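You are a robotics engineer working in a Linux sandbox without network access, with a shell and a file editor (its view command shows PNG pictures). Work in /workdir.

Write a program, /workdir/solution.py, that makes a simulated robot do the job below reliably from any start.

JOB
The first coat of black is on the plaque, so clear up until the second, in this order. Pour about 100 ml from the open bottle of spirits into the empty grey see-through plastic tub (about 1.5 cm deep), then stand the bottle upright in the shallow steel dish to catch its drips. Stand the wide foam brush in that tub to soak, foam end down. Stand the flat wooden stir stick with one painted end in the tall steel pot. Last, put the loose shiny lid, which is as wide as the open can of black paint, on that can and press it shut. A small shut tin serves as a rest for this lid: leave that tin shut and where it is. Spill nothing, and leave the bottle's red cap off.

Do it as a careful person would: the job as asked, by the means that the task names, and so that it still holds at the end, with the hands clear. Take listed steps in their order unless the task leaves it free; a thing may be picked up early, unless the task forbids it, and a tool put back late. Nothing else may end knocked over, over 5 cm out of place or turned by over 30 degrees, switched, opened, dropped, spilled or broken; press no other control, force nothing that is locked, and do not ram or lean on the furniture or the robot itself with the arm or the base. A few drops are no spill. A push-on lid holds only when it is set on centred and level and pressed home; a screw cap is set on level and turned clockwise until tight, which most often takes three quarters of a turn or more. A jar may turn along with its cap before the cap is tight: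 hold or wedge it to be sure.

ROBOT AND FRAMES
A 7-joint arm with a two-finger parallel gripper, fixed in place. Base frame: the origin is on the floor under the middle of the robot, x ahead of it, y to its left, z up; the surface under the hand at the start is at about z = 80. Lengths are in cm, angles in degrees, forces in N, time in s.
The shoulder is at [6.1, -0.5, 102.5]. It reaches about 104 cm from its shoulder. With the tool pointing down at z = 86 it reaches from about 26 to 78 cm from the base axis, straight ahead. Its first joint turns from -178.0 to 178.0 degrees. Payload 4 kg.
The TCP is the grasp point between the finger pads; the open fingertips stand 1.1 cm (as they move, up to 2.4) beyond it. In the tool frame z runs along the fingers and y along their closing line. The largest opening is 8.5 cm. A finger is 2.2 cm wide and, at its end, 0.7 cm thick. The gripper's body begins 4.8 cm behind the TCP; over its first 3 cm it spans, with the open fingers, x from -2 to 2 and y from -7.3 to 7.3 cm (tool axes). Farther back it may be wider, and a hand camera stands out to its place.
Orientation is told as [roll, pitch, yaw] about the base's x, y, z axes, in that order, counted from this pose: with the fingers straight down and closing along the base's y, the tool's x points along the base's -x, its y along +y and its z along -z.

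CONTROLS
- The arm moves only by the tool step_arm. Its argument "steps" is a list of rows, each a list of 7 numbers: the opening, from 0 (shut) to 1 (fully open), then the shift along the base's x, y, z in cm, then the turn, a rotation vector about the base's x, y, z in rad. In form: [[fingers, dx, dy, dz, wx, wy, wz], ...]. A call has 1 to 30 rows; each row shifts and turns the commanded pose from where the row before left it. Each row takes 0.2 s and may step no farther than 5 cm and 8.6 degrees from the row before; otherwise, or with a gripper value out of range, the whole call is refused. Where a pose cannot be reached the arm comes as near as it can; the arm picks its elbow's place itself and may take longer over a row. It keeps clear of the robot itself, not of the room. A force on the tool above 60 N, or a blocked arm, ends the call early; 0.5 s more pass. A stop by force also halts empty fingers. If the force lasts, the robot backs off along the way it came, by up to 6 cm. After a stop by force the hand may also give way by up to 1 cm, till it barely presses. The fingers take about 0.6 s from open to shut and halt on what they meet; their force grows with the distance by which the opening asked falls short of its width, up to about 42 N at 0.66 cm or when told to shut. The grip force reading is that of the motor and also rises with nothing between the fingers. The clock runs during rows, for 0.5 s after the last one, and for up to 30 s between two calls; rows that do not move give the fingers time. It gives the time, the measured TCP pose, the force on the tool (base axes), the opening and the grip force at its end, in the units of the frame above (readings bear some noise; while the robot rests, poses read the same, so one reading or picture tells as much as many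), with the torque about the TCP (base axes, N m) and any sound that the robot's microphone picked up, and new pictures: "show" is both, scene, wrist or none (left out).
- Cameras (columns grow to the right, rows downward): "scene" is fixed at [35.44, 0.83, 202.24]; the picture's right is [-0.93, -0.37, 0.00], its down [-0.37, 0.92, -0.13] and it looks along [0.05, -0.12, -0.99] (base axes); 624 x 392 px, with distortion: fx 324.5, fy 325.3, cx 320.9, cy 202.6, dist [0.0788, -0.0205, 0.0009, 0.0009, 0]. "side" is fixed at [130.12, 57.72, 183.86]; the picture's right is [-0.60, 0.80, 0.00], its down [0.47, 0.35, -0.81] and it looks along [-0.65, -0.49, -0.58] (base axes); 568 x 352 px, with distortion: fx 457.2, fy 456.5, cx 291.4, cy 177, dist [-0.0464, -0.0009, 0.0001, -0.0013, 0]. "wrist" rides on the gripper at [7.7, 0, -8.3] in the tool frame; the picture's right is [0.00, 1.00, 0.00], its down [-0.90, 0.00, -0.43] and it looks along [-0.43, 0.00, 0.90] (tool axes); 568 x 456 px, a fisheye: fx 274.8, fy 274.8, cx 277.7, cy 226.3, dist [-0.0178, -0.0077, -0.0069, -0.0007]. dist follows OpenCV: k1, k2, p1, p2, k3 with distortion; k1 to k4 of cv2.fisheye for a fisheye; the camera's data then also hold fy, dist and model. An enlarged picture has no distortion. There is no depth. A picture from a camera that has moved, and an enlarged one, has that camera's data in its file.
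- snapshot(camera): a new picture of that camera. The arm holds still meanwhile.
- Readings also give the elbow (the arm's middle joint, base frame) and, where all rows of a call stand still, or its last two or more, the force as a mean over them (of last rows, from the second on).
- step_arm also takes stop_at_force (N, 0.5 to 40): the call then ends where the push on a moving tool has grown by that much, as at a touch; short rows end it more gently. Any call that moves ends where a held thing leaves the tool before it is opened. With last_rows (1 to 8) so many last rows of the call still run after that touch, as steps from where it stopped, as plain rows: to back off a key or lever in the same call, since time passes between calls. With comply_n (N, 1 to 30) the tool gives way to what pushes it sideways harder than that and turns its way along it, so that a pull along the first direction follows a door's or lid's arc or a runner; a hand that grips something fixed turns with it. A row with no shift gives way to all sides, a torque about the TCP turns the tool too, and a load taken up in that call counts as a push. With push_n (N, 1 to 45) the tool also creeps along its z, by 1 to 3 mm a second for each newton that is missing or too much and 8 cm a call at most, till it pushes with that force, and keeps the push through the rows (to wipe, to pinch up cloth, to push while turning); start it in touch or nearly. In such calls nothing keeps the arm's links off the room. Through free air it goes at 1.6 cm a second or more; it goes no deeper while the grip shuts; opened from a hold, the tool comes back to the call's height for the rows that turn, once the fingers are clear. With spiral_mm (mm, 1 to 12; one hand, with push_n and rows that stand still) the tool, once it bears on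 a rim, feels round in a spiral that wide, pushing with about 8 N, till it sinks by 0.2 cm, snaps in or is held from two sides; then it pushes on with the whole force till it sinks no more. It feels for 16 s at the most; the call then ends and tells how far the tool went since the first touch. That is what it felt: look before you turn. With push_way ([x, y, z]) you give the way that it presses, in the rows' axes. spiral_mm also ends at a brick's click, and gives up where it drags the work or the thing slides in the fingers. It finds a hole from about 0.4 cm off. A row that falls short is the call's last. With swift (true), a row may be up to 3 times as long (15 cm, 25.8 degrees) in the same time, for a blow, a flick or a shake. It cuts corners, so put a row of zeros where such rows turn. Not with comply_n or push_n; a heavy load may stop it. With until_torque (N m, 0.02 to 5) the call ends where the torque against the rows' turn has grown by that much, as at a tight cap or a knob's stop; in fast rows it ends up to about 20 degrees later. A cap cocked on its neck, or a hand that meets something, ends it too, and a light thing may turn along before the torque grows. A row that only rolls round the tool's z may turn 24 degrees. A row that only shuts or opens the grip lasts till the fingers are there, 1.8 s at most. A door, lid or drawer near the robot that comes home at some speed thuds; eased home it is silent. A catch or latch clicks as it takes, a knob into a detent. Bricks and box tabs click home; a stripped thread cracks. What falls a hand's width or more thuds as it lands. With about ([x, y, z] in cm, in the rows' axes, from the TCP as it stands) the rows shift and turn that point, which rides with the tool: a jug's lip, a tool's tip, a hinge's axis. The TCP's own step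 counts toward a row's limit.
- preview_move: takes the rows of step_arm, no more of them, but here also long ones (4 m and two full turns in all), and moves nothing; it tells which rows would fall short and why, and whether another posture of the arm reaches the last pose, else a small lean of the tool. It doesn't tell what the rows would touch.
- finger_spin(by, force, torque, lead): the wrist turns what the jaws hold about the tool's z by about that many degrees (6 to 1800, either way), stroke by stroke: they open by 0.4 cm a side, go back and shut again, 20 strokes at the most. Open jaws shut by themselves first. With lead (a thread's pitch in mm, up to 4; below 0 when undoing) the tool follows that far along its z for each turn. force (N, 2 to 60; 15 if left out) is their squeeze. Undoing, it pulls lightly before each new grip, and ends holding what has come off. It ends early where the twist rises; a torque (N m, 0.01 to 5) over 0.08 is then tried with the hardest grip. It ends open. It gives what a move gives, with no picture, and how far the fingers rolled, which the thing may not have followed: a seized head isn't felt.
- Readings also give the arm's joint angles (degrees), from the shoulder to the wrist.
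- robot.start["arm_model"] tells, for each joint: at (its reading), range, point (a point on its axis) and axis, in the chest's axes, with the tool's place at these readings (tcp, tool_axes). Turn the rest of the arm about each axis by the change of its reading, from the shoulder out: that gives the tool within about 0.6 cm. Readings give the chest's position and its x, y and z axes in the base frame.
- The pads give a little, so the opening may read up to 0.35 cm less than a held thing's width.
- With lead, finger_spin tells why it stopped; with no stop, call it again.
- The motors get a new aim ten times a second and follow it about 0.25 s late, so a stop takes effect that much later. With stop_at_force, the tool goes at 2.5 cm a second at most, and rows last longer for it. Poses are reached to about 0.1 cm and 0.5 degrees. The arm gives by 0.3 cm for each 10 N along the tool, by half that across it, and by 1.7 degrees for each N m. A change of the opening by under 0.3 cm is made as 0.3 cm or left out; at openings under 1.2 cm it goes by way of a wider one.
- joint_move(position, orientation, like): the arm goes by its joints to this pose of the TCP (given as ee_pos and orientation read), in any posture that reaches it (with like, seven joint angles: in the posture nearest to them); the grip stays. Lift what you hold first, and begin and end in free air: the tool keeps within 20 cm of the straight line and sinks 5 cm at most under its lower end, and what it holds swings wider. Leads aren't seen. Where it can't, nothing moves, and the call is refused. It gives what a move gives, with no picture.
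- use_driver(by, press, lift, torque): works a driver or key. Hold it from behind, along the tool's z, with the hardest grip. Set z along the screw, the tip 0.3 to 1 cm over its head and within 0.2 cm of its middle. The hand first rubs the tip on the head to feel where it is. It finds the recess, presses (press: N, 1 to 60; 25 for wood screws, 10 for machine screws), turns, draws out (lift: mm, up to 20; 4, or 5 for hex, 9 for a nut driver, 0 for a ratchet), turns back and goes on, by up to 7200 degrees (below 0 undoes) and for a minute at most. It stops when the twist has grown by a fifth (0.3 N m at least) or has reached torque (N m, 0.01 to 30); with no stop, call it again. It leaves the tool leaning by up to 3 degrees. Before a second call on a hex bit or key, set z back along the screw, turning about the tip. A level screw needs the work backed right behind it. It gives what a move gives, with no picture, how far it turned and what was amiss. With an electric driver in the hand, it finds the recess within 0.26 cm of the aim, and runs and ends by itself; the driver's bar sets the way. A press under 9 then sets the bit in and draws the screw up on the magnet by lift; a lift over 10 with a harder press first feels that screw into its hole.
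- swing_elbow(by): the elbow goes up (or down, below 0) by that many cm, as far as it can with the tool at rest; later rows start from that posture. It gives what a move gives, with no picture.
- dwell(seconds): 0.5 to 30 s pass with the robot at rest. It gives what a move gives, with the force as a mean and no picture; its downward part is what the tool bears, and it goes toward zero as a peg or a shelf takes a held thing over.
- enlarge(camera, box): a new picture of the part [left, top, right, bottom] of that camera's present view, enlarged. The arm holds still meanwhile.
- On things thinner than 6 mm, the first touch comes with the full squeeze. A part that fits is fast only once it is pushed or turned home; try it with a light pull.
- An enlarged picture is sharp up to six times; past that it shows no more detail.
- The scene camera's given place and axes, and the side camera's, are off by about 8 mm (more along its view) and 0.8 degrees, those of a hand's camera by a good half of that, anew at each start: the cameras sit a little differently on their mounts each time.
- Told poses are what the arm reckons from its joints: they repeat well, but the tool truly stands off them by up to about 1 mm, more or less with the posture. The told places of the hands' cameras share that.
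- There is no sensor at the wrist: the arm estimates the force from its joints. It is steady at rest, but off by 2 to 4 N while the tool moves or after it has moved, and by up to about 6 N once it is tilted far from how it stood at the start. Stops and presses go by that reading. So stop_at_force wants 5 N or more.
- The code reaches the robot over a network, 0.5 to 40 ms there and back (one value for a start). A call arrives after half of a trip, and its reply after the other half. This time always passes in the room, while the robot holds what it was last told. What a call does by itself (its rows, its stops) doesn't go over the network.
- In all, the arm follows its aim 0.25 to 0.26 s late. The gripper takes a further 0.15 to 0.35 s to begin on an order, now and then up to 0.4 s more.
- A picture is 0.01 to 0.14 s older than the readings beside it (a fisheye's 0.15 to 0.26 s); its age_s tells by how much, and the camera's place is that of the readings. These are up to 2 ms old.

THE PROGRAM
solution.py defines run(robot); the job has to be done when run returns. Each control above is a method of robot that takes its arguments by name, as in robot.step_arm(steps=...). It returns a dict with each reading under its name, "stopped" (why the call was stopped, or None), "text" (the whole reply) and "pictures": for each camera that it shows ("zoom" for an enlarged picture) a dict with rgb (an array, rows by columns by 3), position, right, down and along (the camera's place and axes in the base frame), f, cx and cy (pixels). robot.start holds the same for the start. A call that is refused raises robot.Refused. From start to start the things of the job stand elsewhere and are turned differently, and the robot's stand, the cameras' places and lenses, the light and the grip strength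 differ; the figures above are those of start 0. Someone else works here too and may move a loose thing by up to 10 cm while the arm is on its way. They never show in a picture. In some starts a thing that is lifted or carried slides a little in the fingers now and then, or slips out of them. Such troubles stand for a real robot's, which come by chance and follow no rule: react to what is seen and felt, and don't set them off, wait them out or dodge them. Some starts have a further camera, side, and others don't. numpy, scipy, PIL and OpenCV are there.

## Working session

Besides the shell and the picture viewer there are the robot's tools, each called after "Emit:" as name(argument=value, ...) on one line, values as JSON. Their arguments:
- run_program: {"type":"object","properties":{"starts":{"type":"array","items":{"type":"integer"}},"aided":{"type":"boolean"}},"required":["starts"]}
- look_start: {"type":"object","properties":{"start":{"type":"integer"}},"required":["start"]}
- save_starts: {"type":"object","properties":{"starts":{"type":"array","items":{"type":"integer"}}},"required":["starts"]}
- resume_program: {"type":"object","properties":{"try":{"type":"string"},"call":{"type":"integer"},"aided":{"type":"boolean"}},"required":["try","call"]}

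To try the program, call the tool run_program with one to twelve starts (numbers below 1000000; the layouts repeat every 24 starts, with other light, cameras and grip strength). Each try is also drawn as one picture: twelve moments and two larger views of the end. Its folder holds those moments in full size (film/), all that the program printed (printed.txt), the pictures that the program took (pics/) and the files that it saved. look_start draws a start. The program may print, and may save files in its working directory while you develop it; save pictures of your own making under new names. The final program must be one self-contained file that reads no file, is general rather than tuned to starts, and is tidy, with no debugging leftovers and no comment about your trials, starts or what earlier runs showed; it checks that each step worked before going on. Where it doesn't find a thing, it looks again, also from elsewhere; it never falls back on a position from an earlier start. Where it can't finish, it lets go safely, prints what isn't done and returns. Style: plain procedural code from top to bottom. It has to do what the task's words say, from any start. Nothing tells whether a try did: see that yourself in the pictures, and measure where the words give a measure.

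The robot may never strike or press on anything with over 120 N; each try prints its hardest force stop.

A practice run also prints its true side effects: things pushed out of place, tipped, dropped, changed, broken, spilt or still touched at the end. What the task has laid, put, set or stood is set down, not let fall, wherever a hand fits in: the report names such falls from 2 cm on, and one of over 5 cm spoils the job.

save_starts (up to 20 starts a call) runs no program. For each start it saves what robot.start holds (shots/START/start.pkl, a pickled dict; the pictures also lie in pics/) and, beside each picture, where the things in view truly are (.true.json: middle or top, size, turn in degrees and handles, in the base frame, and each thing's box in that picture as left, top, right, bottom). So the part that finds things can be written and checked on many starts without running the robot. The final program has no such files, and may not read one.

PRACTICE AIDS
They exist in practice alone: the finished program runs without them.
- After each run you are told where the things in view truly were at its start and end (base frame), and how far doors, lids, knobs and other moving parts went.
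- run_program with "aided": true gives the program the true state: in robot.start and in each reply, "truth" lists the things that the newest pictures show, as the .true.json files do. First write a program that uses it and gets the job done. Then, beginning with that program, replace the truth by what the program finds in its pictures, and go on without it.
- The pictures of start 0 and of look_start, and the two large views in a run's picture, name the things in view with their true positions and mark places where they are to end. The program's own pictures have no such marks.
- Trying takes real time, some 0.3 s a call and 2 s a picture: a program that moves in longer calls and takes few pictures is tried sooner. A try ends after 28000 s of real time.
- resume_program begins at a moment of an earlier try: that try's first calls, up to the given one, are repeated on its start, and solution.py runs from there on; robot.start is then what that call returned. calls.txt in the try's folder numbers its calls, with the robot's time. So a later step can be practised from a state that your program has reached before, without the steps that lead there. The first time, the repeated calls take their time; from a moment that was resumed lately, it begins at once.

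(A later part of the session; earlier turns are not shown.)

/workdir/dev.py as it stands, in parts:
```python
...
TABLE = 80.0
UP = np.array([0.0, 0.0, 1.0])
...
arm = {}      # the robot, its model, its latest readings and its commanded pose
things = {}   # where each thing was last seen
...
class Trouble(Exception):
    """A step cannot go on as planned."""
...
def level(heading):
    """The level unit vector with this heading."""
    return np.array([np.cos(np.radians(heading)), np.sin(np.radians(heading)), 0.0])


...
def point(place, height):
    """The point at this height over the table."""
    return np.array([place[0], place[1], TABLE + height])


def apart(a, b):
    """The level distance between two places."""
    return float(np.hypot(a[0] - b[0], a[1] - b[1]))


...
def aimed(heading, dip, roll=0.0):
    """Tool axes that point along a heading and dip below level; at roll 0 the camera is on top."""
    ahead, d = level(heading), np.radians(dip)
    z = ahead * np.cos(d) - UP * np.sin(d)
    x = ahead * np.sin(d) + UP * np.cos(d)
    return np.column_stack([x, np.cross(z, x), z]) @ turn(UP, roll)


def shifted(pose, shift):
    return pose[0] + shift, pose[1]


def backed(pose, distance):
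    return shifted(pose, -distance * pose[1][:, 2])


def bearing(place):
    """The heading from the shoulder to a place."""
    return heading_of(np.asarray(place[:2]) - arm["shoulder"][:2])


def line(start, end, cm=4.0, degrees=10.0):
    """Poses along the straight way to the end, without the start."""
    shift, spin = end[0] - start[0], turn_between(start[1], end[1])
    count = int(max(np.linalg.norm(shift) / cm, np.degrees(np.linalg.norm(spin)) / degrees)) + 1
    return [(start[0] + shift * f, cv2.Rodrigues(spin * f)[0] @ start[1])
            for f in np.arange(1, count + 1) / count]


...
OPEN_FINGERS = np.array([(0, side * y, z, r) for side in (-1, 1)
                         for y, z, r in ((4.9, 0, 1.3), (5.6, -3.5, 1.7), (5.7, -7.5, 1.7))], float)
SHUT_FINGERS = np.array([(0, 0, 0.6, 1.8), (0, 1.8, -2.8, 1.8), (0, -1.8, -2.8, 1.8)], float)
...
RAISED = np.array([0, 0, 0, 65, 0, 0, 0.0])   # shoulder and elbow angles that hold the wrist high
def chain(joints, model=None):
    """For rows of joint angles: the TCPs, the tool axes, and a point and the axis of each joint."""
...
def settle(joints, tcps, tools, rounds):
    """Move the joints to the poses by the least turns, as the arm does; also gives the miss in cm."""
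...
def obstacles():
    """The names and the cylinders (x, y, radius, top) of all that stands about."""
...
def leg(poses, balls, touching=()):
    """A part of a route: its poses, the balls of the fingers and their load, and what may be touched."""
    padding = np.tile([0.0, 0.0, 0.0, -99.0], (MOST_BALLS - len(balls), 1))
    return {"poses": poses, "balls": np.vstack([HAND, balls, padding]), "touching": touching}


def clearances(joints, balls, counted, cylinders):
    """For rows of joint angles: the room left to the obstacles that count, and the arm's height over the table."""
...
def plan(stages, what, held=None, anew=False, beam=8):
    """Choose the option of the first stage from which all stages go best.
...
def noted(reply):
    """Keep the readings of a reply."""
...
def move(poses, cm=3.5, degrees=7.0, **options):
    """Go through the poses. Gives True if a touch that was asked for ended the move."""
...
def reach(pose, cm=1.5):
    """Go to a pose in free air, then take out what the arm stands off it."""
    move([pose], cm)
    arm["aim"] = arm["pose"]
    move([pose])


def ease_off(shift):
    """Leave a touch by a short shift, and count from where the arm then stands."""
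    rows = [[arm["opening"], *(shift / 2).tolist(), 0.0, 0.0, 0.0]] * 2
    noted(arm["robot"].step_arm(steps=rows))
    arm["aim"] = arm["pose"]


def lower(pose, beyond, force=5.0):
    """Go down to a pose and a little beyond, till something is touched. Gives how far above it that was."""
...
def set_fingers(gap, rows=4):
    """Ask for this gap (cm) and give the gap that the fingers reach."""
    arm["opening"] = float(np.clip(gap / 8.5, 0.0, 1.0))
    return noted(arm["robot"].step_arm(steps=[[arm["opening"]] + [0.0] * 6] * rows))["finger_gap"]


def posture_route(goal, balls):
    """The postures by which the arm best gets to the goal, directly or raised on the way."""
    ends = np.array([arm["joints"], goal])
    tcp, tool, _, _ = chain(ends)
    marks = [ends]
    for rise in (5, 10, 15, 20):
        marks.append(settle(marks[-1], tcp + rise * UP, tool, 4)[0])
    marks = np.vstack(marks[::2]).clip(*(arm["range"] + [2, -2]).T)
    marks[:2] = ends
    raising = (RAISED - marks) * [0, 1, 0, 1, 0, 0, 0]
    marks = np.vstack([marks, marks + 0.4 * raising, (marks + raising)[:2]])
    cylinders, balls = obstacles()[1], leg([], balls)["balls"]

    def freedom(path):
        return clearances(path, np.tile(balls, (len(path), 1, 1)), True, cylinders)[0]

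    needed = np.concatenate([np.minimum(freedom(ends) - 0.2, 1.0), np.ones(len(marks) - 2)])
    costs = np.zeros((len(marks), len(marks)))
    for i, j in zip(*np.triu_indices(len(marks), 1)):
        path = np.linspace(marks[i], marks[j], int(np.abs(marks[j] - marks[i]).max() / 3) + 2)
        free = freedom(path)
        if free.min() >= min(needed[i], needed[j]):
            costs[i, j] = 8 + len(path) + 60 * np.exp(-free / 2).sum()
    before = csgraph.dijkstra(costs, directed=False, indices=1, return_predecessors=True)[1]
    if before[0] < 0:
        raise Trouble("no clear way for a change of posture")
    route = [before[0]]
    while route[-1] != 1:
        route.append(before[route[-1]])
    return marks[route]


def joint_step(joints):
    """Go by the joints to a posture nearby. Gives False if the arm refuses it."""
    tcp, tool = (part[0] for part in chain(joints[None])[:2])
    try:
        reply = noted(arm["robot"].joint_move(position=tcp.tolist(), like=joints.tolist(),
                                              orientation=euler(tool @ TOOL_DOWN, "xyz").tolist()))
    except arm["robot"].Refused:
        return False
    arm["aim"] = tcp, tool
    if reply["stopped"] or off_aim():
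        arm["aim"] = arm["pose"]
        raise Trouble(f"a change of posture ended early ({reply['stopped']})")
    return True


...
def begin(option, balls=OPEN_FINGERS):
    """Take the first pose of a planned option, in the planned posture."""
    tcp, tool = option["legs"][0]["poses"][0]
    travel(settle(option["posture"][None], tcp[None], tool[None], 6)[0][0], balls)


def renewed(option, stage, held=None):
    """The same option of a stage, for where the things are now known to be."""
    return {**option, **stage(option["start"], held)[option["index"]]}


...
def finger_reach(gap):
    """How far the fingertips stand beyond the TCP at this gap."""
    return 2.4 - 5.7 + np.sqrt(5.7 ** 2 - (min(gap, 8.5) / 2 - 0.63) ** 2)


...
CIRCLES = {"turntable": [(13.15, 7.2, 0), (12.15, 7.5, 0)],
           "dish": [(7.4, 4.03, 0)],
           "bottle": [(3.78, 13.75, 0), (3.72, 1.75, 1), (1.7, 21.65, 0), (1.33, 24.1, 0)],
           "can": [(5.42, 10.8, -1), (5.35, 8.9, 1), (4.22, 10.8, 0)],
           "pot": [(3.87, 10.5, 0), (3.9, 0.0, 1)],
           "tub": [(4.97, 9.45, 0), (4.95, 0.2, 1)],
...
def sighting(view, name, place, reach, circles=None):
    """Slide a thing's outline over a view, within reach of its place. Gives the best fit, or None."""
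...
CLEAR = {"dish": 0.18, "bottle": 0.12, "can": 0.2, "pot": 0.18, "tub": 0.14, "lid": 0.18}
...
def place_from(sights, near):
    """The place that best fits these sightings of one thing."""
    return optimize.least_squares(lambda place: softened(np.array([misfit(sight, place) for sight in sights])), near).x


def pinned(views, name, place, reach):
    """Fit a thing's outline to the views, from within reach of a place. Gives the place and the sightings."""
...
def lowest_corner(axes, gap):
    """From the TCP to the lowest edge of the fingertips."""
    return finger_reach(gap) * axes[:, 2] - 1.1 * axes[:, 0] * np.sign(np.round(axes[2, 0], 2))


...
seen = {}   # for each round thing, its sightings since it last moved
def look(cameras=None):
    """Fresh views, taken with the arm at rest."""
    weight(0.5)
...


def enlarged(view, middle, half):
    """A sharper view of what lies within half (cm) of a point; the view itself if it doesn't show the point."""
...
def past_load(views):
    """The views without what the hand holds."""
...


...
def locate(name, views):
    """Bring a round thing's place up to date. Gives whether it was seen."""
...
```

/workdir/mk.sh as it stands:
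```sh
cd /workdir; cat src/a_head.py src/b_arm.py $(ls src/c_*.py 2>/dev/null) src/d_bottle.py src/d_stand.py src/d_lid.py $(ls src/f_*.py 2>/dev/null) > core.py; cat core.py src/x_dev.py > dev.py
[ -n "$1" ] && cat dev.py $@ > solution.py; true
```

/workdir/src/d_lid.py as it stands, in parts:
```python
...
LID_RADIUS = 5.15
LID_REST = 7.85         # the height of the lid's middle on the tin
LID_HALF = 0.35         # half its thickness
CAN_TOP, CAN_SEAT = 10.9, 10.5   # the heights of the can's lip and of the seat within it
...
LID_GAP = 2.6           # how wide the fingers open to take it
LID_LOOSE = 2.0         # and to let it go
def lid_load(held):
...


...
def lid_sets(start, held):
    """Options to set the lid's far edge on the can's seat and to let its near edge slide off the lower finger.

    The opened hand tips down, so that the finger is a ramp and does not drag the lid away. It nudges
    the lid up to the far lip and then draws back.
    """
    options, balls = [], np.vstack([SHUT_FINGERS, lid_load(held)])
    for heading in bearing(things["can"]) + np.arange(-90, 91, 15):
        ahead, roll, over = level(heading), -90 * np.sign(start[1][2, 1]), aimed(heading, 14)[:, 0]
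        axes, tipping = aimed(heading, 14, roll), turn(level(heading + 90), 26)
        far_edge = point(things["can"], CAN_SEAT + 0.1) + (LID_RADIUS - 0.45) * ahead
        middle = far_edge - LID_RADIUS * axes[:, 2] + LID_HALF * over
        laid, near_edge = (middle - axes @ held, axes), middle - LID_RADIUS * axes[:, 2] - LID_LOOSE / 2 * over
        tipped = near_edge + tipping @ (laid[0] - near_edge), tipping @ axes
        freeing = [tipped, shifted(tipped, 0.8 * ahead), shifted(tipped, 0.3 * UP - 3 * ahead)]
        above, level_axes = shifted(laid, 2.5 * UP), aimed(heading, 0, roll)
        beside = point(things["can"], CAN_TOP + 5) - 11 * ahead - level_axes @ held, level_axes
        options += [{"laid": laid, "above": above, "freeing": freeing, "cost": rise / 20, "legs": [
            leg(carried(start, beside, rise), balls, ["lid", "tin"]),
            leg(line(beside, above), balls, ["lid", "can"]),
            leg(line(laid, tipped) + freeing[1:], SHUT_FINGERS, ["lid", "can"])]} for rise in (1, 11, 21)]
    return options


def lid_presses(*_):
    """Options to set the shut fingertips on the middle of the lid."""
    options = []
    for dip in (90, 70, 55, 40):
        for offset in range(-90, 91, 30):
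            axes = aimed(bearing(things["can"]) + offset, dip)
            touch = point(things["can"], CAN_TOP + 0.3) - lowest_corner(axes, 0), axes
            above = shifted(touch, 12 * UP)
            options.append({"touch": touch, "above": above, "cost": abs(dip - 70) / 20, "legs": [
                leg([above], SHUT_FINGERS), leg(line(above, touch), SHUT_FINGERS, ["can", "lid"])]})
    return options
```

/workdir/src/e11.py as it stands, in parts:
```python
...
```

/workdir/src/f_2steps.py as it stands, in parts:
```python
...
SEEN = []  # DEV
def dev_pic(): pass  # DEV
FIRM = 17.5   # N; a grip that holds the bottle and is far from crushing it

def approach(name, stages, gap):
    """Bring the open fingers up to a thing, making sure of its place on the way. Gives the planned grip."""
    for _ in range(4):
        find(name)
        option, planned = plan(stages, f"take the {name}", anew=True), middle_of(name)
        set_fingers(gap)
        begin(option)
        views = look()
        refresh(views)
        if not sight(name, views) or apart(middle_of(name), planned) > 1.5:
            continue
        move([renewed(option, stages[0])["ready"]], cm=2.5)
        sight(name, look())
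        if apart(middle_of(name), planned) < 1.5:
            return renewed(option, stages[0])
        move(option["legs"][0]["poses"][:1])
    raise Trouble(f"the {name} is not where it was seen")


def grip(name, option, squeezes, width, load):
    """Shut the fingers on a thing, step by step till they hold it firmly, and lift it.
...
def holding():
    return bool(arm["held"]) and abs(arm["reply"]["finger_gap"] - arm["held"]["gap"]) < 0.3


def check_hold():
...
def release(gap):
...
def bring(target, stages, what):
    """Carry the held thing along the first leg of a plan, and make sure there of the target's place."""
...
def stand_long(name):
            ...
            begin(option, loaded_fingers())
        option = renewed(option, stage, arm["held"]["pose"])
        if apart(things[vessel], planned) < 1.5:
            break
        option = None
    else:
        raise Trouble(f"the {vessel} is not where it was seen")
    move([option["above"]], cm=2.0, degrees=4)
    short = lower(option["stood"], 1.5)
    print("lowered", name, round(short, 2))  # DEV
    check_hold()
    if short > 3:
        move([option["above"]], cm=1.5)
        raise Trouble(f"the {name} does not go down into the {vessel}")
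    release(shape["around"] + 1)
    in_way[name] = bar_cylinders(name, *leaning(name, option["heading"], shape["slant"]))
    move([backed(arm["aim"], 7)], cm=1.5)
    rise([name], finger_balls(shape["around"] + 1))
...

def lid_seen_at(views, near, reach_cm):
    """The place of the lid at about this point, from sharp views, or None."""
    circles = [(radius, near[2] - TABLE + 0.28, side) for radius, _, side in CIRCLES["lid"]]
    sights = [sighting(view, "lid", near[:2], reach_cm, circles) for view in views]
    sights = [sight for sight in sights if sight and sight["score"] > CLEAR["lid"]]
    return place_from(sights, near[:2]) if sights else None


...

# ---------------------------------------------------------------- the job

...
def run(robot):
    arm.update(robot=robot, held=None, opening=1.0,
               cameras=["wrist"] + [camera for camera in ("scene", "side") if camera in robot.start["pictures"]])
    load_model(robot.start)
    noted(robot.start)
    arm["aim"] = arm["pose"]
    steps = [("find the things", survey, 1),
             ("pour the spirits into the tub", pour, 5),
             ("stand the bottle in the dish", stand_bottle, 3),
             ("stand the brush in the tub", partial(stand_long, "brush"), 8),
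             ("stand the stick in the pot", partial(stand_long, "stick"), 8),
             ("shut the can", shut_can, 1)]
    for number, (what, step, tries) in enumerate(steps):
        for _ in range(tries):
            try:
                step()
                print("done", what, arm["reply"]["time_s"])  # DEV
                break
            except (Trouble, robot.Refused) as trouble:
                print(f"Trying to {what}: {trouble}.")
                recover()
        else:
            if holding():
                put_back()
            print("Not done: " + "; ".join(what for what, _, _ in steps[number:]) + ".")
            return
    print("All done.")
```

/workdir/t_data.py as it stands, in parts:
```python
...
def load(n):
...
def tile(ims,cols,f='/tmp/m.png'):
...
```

View /tmp/m.png

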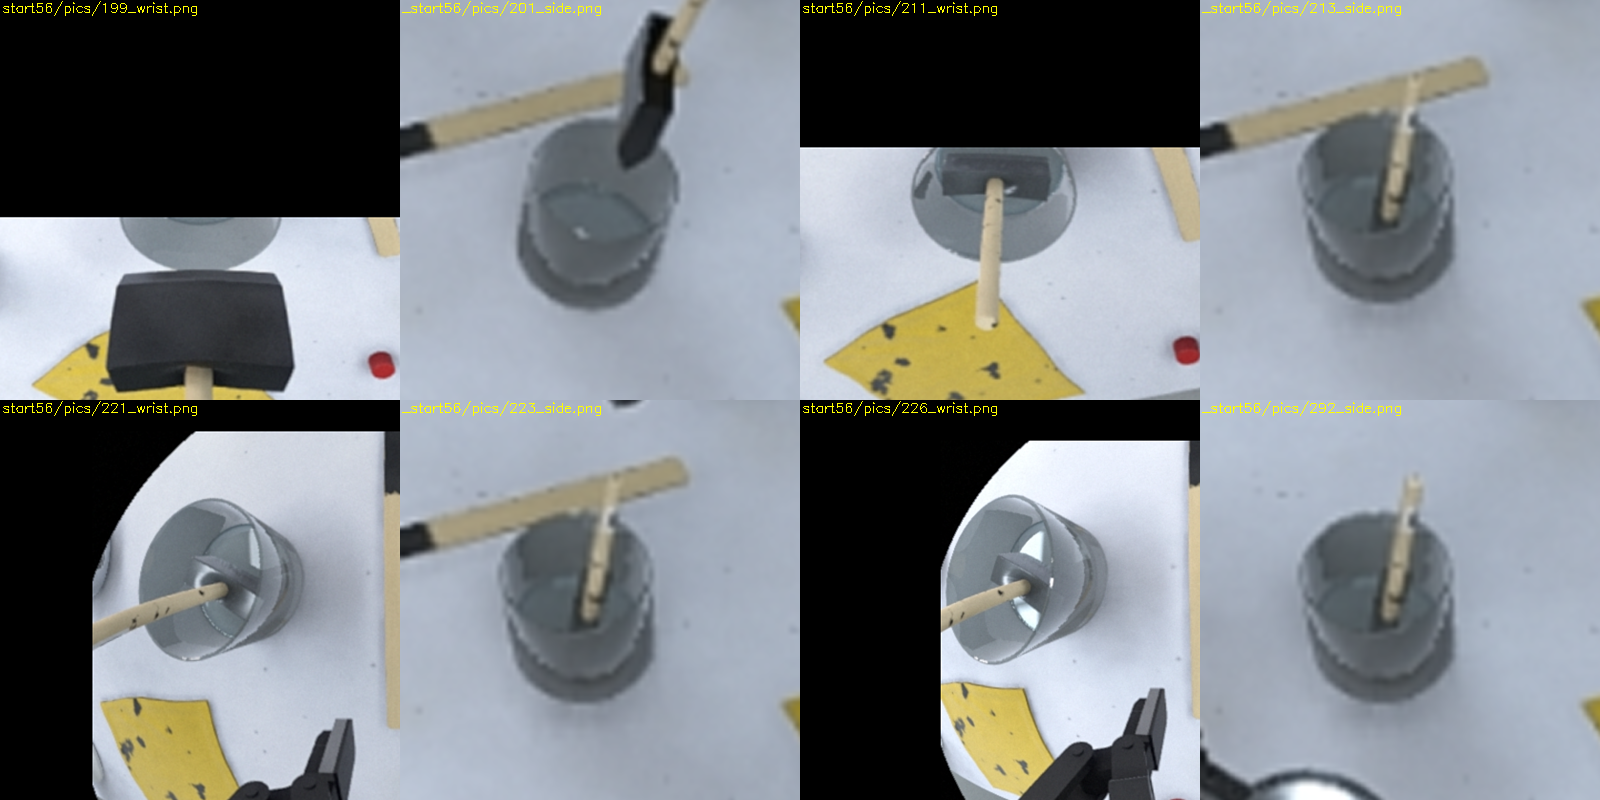

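```bash
cd /workdir && ls runs/024_start50/*.pkl | head -4; grep -v "^  pour\|^  hold" runs/024_start50/out.txt | head -22 | cut -c1-250; sed -n '/stand_long (.brush/,$p' runs/024_start50/spy.txt | head -40 | cut -c1-170
```

```text
runs/024_start50/state_109.pkl
runs/024_start50/state_125.pkl
runs/024_start50/state_131.pkl
runs/024_start50/state_137.pkl
{'dish': array([33.57, 36.3 ]), 'bottle': array([60.51, 52.76]), 'can': array([85.29,  6.74]), 'pot': array([ 31.9 , -12.32]), 'tub': array([64.22, 17.14]), 'lid': array([38.1 ,  4.99]), 'cap': array([50.5, 59. ]), 'tin': array([38.1 ,  4.99]), 'brus
done find the things 24.8
plan take the bottle 4.4 idx 5 2.3s
plan pour 3.3 idx 28 1.1s
plan look from nearby 2.7 idx 33 0.2s
peeked [64.11 16.96 84.  ]
poured 101 fill 372 line 1.8818888392532063
done pour the spirits into the tub 153.5
plan stand the bottle in the dish 5.2 idx 10 0.1s
plan rise 3.6 idx 0 0.0s
bottle stands 1.5198777247558992 [-0.18 -0.15]
done stand the bottle in the dish 170.7
plan take the brush 1.4 idx 0 0.0s
Trying to stand the brush in the tub: no clear way for a change of posture.
plan take the brush 1.4 idx 0 0.0s
Trying to stand the brush in the tub: no clear way for a change of posture.
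plan take the brush 1.4 idx 0 0.0s
Trying to stand the brush in the tub: no clear way for a change of posture.
plan take the brush 1.4 idx 0 0.0s
Trying to stand the brush in the tub: no clear way for a change of posture.
plan take the brush 1.4 idx 0 0.0s
Trying to stand the brush in the tub: no clear way for a change of posture.
# stand_long ('brush',)
# approach ('brush',)
# find ('brush',)
126 dwell t=172.1 p=[26.3, 39.07, 96.53] o=[0.7, 77.9, 158.5] F=[3.16, 6.56, 0.51] gap=8.47 g=0.0 q=[91, 52, -12, 93, -118, -104, 26]  
# plan 
130 step_arm t=176.3 p=[26.29, 39.07, 96.53] o=[0.7, 77.9, 158.6] F=[3.15, 6.57, 0.57] gap=3.99 g=0.1 q=[91, 52, -12, 93, -118, -104, 26]  
# recover 
131 dwell t=177.4 p=[26.29, 39.07, 96.53] o=[0.7, 77.9, 158.6] F=[3.17, 6.6, 0.56] gap=3.99 g=0.0 q=[91, 52, -12, 93, -118, -104, 26]  
# stand_long ('brush',)
# approach ('brush',)
# find ('brush',)
132 dwell t=178.4 p=[26.29, 39.07, 96.53] o=[0.7, 77.9, 158.6] F=[3.17, 6.6, 0.56] gap=3.99 g=0.1 q=[91, 52, -12, 93, -118, -104, 26]  
# plan 
136 step_arm t=181.7 p=[26.29, 39.07, 96.53] o=[0.7, 77.9, 158.6] F=[3.19, 6.58, 0.51] gap=3.99 g=0.0 q=[91, 52, -12, 93, -118, -104, 26]  
# recover 
137 dwell t=182.8 p=[26.29, 39.07, 96.53] o=[0.7, 77.9, 158.6] F=[3.22, 6.58, 0.51] gap=3.99 g=0.0 q=[91, 52, -12, 93, -118, -104, 26]  
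# stand_long ('brush',)
# approach ('brush',)
# find ('brush',)
138 dwell t=183.9 p=[26.29, 39.07, 96.53] o=[0.7, 77.9, 158.6] F=[3.2, 6.56, 0.49] gap=3.99 g=0.1 q=[91, 52, -12, 93, -118, -104, 26]  
# plan 
142 step_arm t=187.1 p=[26.29, 39.07, 96.53] o=[0.7, 77.9, 158.5] F=[3.17, 6.6, 0.47] gap=3.99 g=0.0 q=[91, 52, -12, 93, -118, -104, 26]  
# recover 
143 dwell t=188.3 p=[26.29, 39.07, 96.53] o=[0.7, 77.9, 158.5] F=[3.15, 6.59, 0.46] gap=3.99 g=0.0 q=[91, 52, -12, 93, -118, -104, 26]  
# stand_long ('brush',)
# approach ('brush',)
# find ('brush',)
144 dwell t=189.3 p=[26.29, 39.07, 96.53] o=[0.7, 77.9, 158.6] F=[3.16, 6.58, 0.46] gap=3.99 g=0.0 q=[91, 52, -12, 93, -118, -104, 26]  
# plan 
148 step_arm t=192.6 p=[26.29, 39.07, 96.53] o=[0.7, 77.9, 158.5] F=[3.2, 6.57, 0.48] gap=3.99 g=0.1 q=[91, 52, -12, 93, -118, -104, 26]  
# recover 
149 dwell t=193.7 p=[26.29, 39.07, 96.53] o=[0.7, 77.9, 158.6] F=[3.21, 6.57, 0.52] gap=3.99 g=0.0 q=[91, 52, -12, 93, -118, -104, 26]  
# stand_long ('brush',)
# approach ('brush',)
# find ('brush',)
150 dwell t=194.7 p=[26.29, 39.07, 96.53] o=[0.7, 77.9, 158.6] F=[3.2, 6.56, 0.53] gap=3.99 g=0.0 q=[91, 52, -12, 93, -118, -104, 26]  
# plan 
154 step_arm t=198.1 p=[26.29, 39.07, 96.53] o=[0.7, 77.9, 158.6] F=[3.16, 6.57, 0.51] gap=3.99 g=0.0 q=[91, 52, -12, 93, -118, -104, 26]  
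# recover 
155 dwell t=199.2 p=[26.29, 39.07, 96.53] o=[0.7, 77.9, 158.6] F=[3.16, 6.58, 0.5] gap=3.99 g=0.0 q=[91, 52, -12, 93, -118, -104, 26]  
```

```bash
cd /workdir && python - <<'EOF'
p='src/b_arm.py'; s=open(p).read()
a=s.index('def posture_route'); b=s.index('def joint_step')
s=s[:a]+'''def posture_route(goal, balls):
    """The postures by which the arm best gets to the goal: directly, raised on the way, or by detours."""
    ends, (cylinders, balls) = np.array([arm["joints"], goal]), (obstacles()[1], leg([], balls)["balls"])

    def freedom(path):
        return clearances(path, np.tile(balls, (len(path), 1, 1)), True, cylinders)[0]

    tcp, tool, _, _ = chain(ends)
    marks = [ends]
    for rise in (5, 10, 15, 20):
        marks.append(settle(marks[-1], tcp + rise * UP, tool, 4)[0])
    marks = np.vstack(marks[::2]).clip(*(arm["range"] + [2, -2]).T)
    marks[:2] = ends
    raising = (RAISED - marks) * [0, 1, 0, 1, 0, 0, 0]
    marks = np.vstack([marks, marks + 0.4 * raising, (marks + raising)[:2]])
    chance = np.random.default_rng(0)
    for _ in range(4):
        needed = np.concatenate([np.minimum(freedom(ends) - 0.2, 1.0), np.ones(len(marks) - 2)])
        costs = np.zeros((len(marks), len(marks)))
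        for i, j in zip(*np.triu_indices(len(marks), 1)):
            path = np.linspace(marks[i], marks[j], int(np.abs(marks[j] - marks[i]).max() / 3) + 2)
            free = freedom(path)
            if free.min() >= min(needed[i], needed[j]):
                costs[i, j] = 8 + len(path) + 60 * np.exp(-free / 2).sum()
        before = csgraph.dijkstra(costs, directed=False, indices=1, return_predecessors=True)[1]
        if before[0] >= 0:
            route = [before[0]]
            while route[-1] != 1:
                route.append(before[route[-1]])
            return marks[route]
        detours = chance.normal(chance.choice(marks, 200), [25, 12, 5, 15, 30, 25, 40])
        detours = detours.clip(*(arm["range"] + [8, -8]).T)
        marks = np.vstack([marks, detours[(freedom(detours) > 4) & (detours[:, 3] > 20)][:16]])
    raise Trouble("no clear way for a change of posture")


'''+s[b:]
open(p,'w').write(s)
EOF
sh mk.sh; cat > t_31.py <<'EOF'
import dev, pickle, time
from dev import *
def restore(f):
    th,iw,mo,se,sp,a=pickle.load(open(f,'rb'))
    for d,s in ((things,th),(in_way,iw),(mounts,mo),(seen,se),(spirits,sp),(arm,a)): d.clear(); d.update(s)
if __name__=='__main__':
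    np.set_printoptions(suppress=True,precision=1,linewidth=160)
    restore('runs/024_start50/state_131.pkl')
    o=plan([partial(long_grips,'brush')],'x',anew=True); print(o['posture'],arm['joints'],arm['range'].T)
    tcp,tool=o['legs'][0]['poses'][0]; g=settle(o['posture'][None],tcp[None],tool[None],6)[0][0]
    t=time.time(); r=posture_route(g,OPEN_FINGERS); print(r,time.time()-t)
    names,cyl=obstacles(); b=leg([],OPEN_FINGERS)['balls'][None]
    for q in (arm['joints'],g):
        print([(n,round(clearances(q[None],b,True,c[None])[0][0],1)) for n,c in zip(names,cyl) if clearances(q[None],b,True,c[None])[0][0]<8])
EOF
python t_31.py
```

```text
[-29.   21.2   0.  107.5 -43.   56.9 111.7] [  91.3   52.4  -12.    93.  -117.5 -103.5   26.1] [[-175. -126. -175.    2. -175. -117. -175.]
 [ 175.  126.  175.  145.  175.  117.  175.]]
[[  69.4   25.1  -15.6   53.4 -111.5  -82.3   17.2]
 [ -29.1   21.2    0.   107.6  -43.1   56.9  111.9]] 1.7366950511932373
[('stand', np.float64(1.8)), ('bottle', np.float64(4.0))]
[]
```

```bash
cd /workdir && python - <<'EOF'
p='src/d_lid.py'; s=open(p).read()
s=s.replace('''    The opened hand tips down, so that the finger is a ramp and does not drag the lid away. It nudges
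    the lid up to the far lip and then draws back.''','''    The opened hand tips down, so that the finger is a ramp and does not drag the lid away. It nudges
    the lid up to the far lip, draws back, and pushes the near edge off the lip.''')
s=s.replace('''        freeing = [tipped, shifted(tipped, 0.8 * ahead), shifted(tipped, 0.3 * UP - 3 * ahead)]
''','''        tip = tipping @ (finger_reach(LID_LOOSE) * axes[:, 2] - LID_LOOSE / 2 * over)
        pushed = point(things["can"], CAN_TOP + 0.7) - (LID_RADIUS - 0.3) * ahead - tip, tipped[1]
        freeing = [tipped, shifted(tipped, 0.8 * ahead), shifted(tipped, 0.3 * UP - 3 * ahead),
                   shifted(pushed, -2 * ahead), pushed, backed(pushed, 3)]
''')
a=s.index('def lid_presses')
s=s[:a]+'''def lid_presses(sweep, *_):
    """Options to set the shut fingertips on the middle of the lid.

    With sweep they first circle in on its edge, to push it off the can's lip wherever it rests on that.
    """
    options = []
    for dip in (90, 70, 55, 40):
        for offset in range(-90, 91, 30):
            axes = aimed(bearing(things["can"]) + offset, dip)
            touch = point(things["can"], CAN_SEAT + 2 * LID_HALF) - lowest_corner(axes, 0), axes
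            circling = [shifted(touch, 0.08 * UP + max(9 - angle / 200, LID_RADIUS + 0.4) * level(angle))
                        for angle in range(0, 1081, 15)]
            way = [shifted(circling[0], 3 * UP), *circling, shifted(circling[-1], 3 * UP)] if sweep else []
            above = shifted(touch, 12 * UP)
            options.append({"touch": touch, "above": above, "way": way, "cost": abs(dip - 70) / 20, "legs": [
                leg([above], SHUT_FINGERS),
                leg(line(above, touch) + way[1:26:2], SHUT_FINGERS, ["can", "lid"])]})
    return options
'''
open(p,'w').write(s)

p='src/f_2steps.py'; s=open(p).read()
a=s.index('def lid_seen_at'); b=s.index('# ---------------------------------------------------------------- the job')
s=s[:a]+'''def measure_lid(views):
    """See with the fixed cameras where the held lid is, as against the can."""
    tcp, tool = arm["pose"]
    middle = tcp + tool @ arm["held"]["pose"]
    circles = [(radius, middle[2] - TABLE + height - LID_REST, side) for radius, height, side in CIRCLES["lid"]]
    shifts = []
    for view in views[1:]:
        view = enlarged(view, (middle + point(things["can"], CAN_TOP)) / 2, 15)
        lid = sighting(view, "lid", middle[:2], 2.5, circles)
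        can = pinned(past_load([view]), "can", things["can"], 0.6)[0]
        if lid and lid["score"] > CLEAR["lid"]:
            shifts.append(place_from([lid], middle[:2]) - middle[:2] - (can - things["can"]))
    print("lid in hand", shifts)  # DEV
    if shifts:
        arm["held"]["pose"] = arm["held"]["pose"] + np.mean(shifts, 0) @ tool[:2]


def lay_lid():
    """Bring the lid onto the can."""
    if not arm["held"]:
        option = approach("lid", [lid_grips, lid_sets, partial(ways_up, touching=["can"], balls=SHUT_FINGERS)], LID_GAP)
        reach(option["ready"])
        move([option["hold"]], cm=1.0)
        grip("lid", option, [0.0], 2 * LID_HALF, lid_load(option["held"]))
        seen.pop("lid")
    option, views = bring("can", [lid_sets], "lay the lid on the can")
    measure_lid(views)
    option = renewed(option, lid_sets, arm["held"]["pose"])
    move([option["above"]], cm=2.0, degrees=4)
    reach(shifted(option["laid"], 0.8 * UP))
    move([option["laid"]], cm=0.3)
    check_hold()
    release(LID_LOOSE)
    things["lid"] = things["can"]
    move(option["freeing"], cm=0.3, degrees=3)
    rise(["can", "lid"])


def press_lid(sweep):
    """Press on the lid's middle. Gives whether it was heard to snap home."""
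    set_fingers(0.0)
    option = plan([partial(lid_presses, sweep)], "press the lid", anew=True)
    begin(option, SHUT_FINGERS)
    planned = things["can"]
    if locate("can", look()) and apart(things["can"], planned) > 1.5:
        things["lid"] = things["can"]
        raise Trouble("the can is not where it was seen")
    print("can at press", things["can"] - planned)  # DEV
    option = renewed(option, partial(lid_presses, sweep))
    move(option["way"] + [shifted(option["touch"], 1.5 * UP)], cm=1.0 if sweep else 2.0)
    short = lower(option["touch"], 0.8)
    for force in (19, 26, 32):
        reply = noted(arm["robot"].step_arm(steps=[[0.0] * 7] * 8, push_n=force, push_way=[0, 0, -1]))
        print("press", round(short, 2), force, reply.get("heard"), arm["pose"][0] - option["touch"][0], reply["contact_force"])  # DEV
        if "snap" in str(reply.get("heard")):
            break
    ease_off(2 * UP)
    move([option["above"]])
    return "snap" in str(reply.get("heard"))


def shut_can():
    if "lid" in seen or arm["held"] or apart(things["lid"], things["can"]) > 3:
        lay_lid()
    if not (press_lid(False) or press_lid(True)):
        raise Trouble("the lid has not snapped home")


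'''+s[b:]
s=s.replace('''    if "lid" in seen or arm["held"] or apart(''','''    if apart(''')
s=s.replace('("shut the can", shut_can, 1)','("shut the can", shut_can, 3)')
s=s.replace('short = lower(option["stood"], 1.5)\n','short = lower(option["stood"], -0.4)\n')
s=s.replace('''    return bool(arm["held"]) and abs(arm["reply"]["finger_gap"] - arm["held"]["gap"]) < 0.3''','''    held, reply = arm["held"], arm["reply"]
    return bool(held) and abs(reply["finger_gap"] - held["gap"]) < 0.3 and reply["gripper_force"] > 3''')
s=s.replace("def dev_pic(): pass  # DEV\n","")
open(p,'w').write(s)
EOF
sh mk.sh src/e11.py && python -c "import solution"
```

```text
(no output)
```

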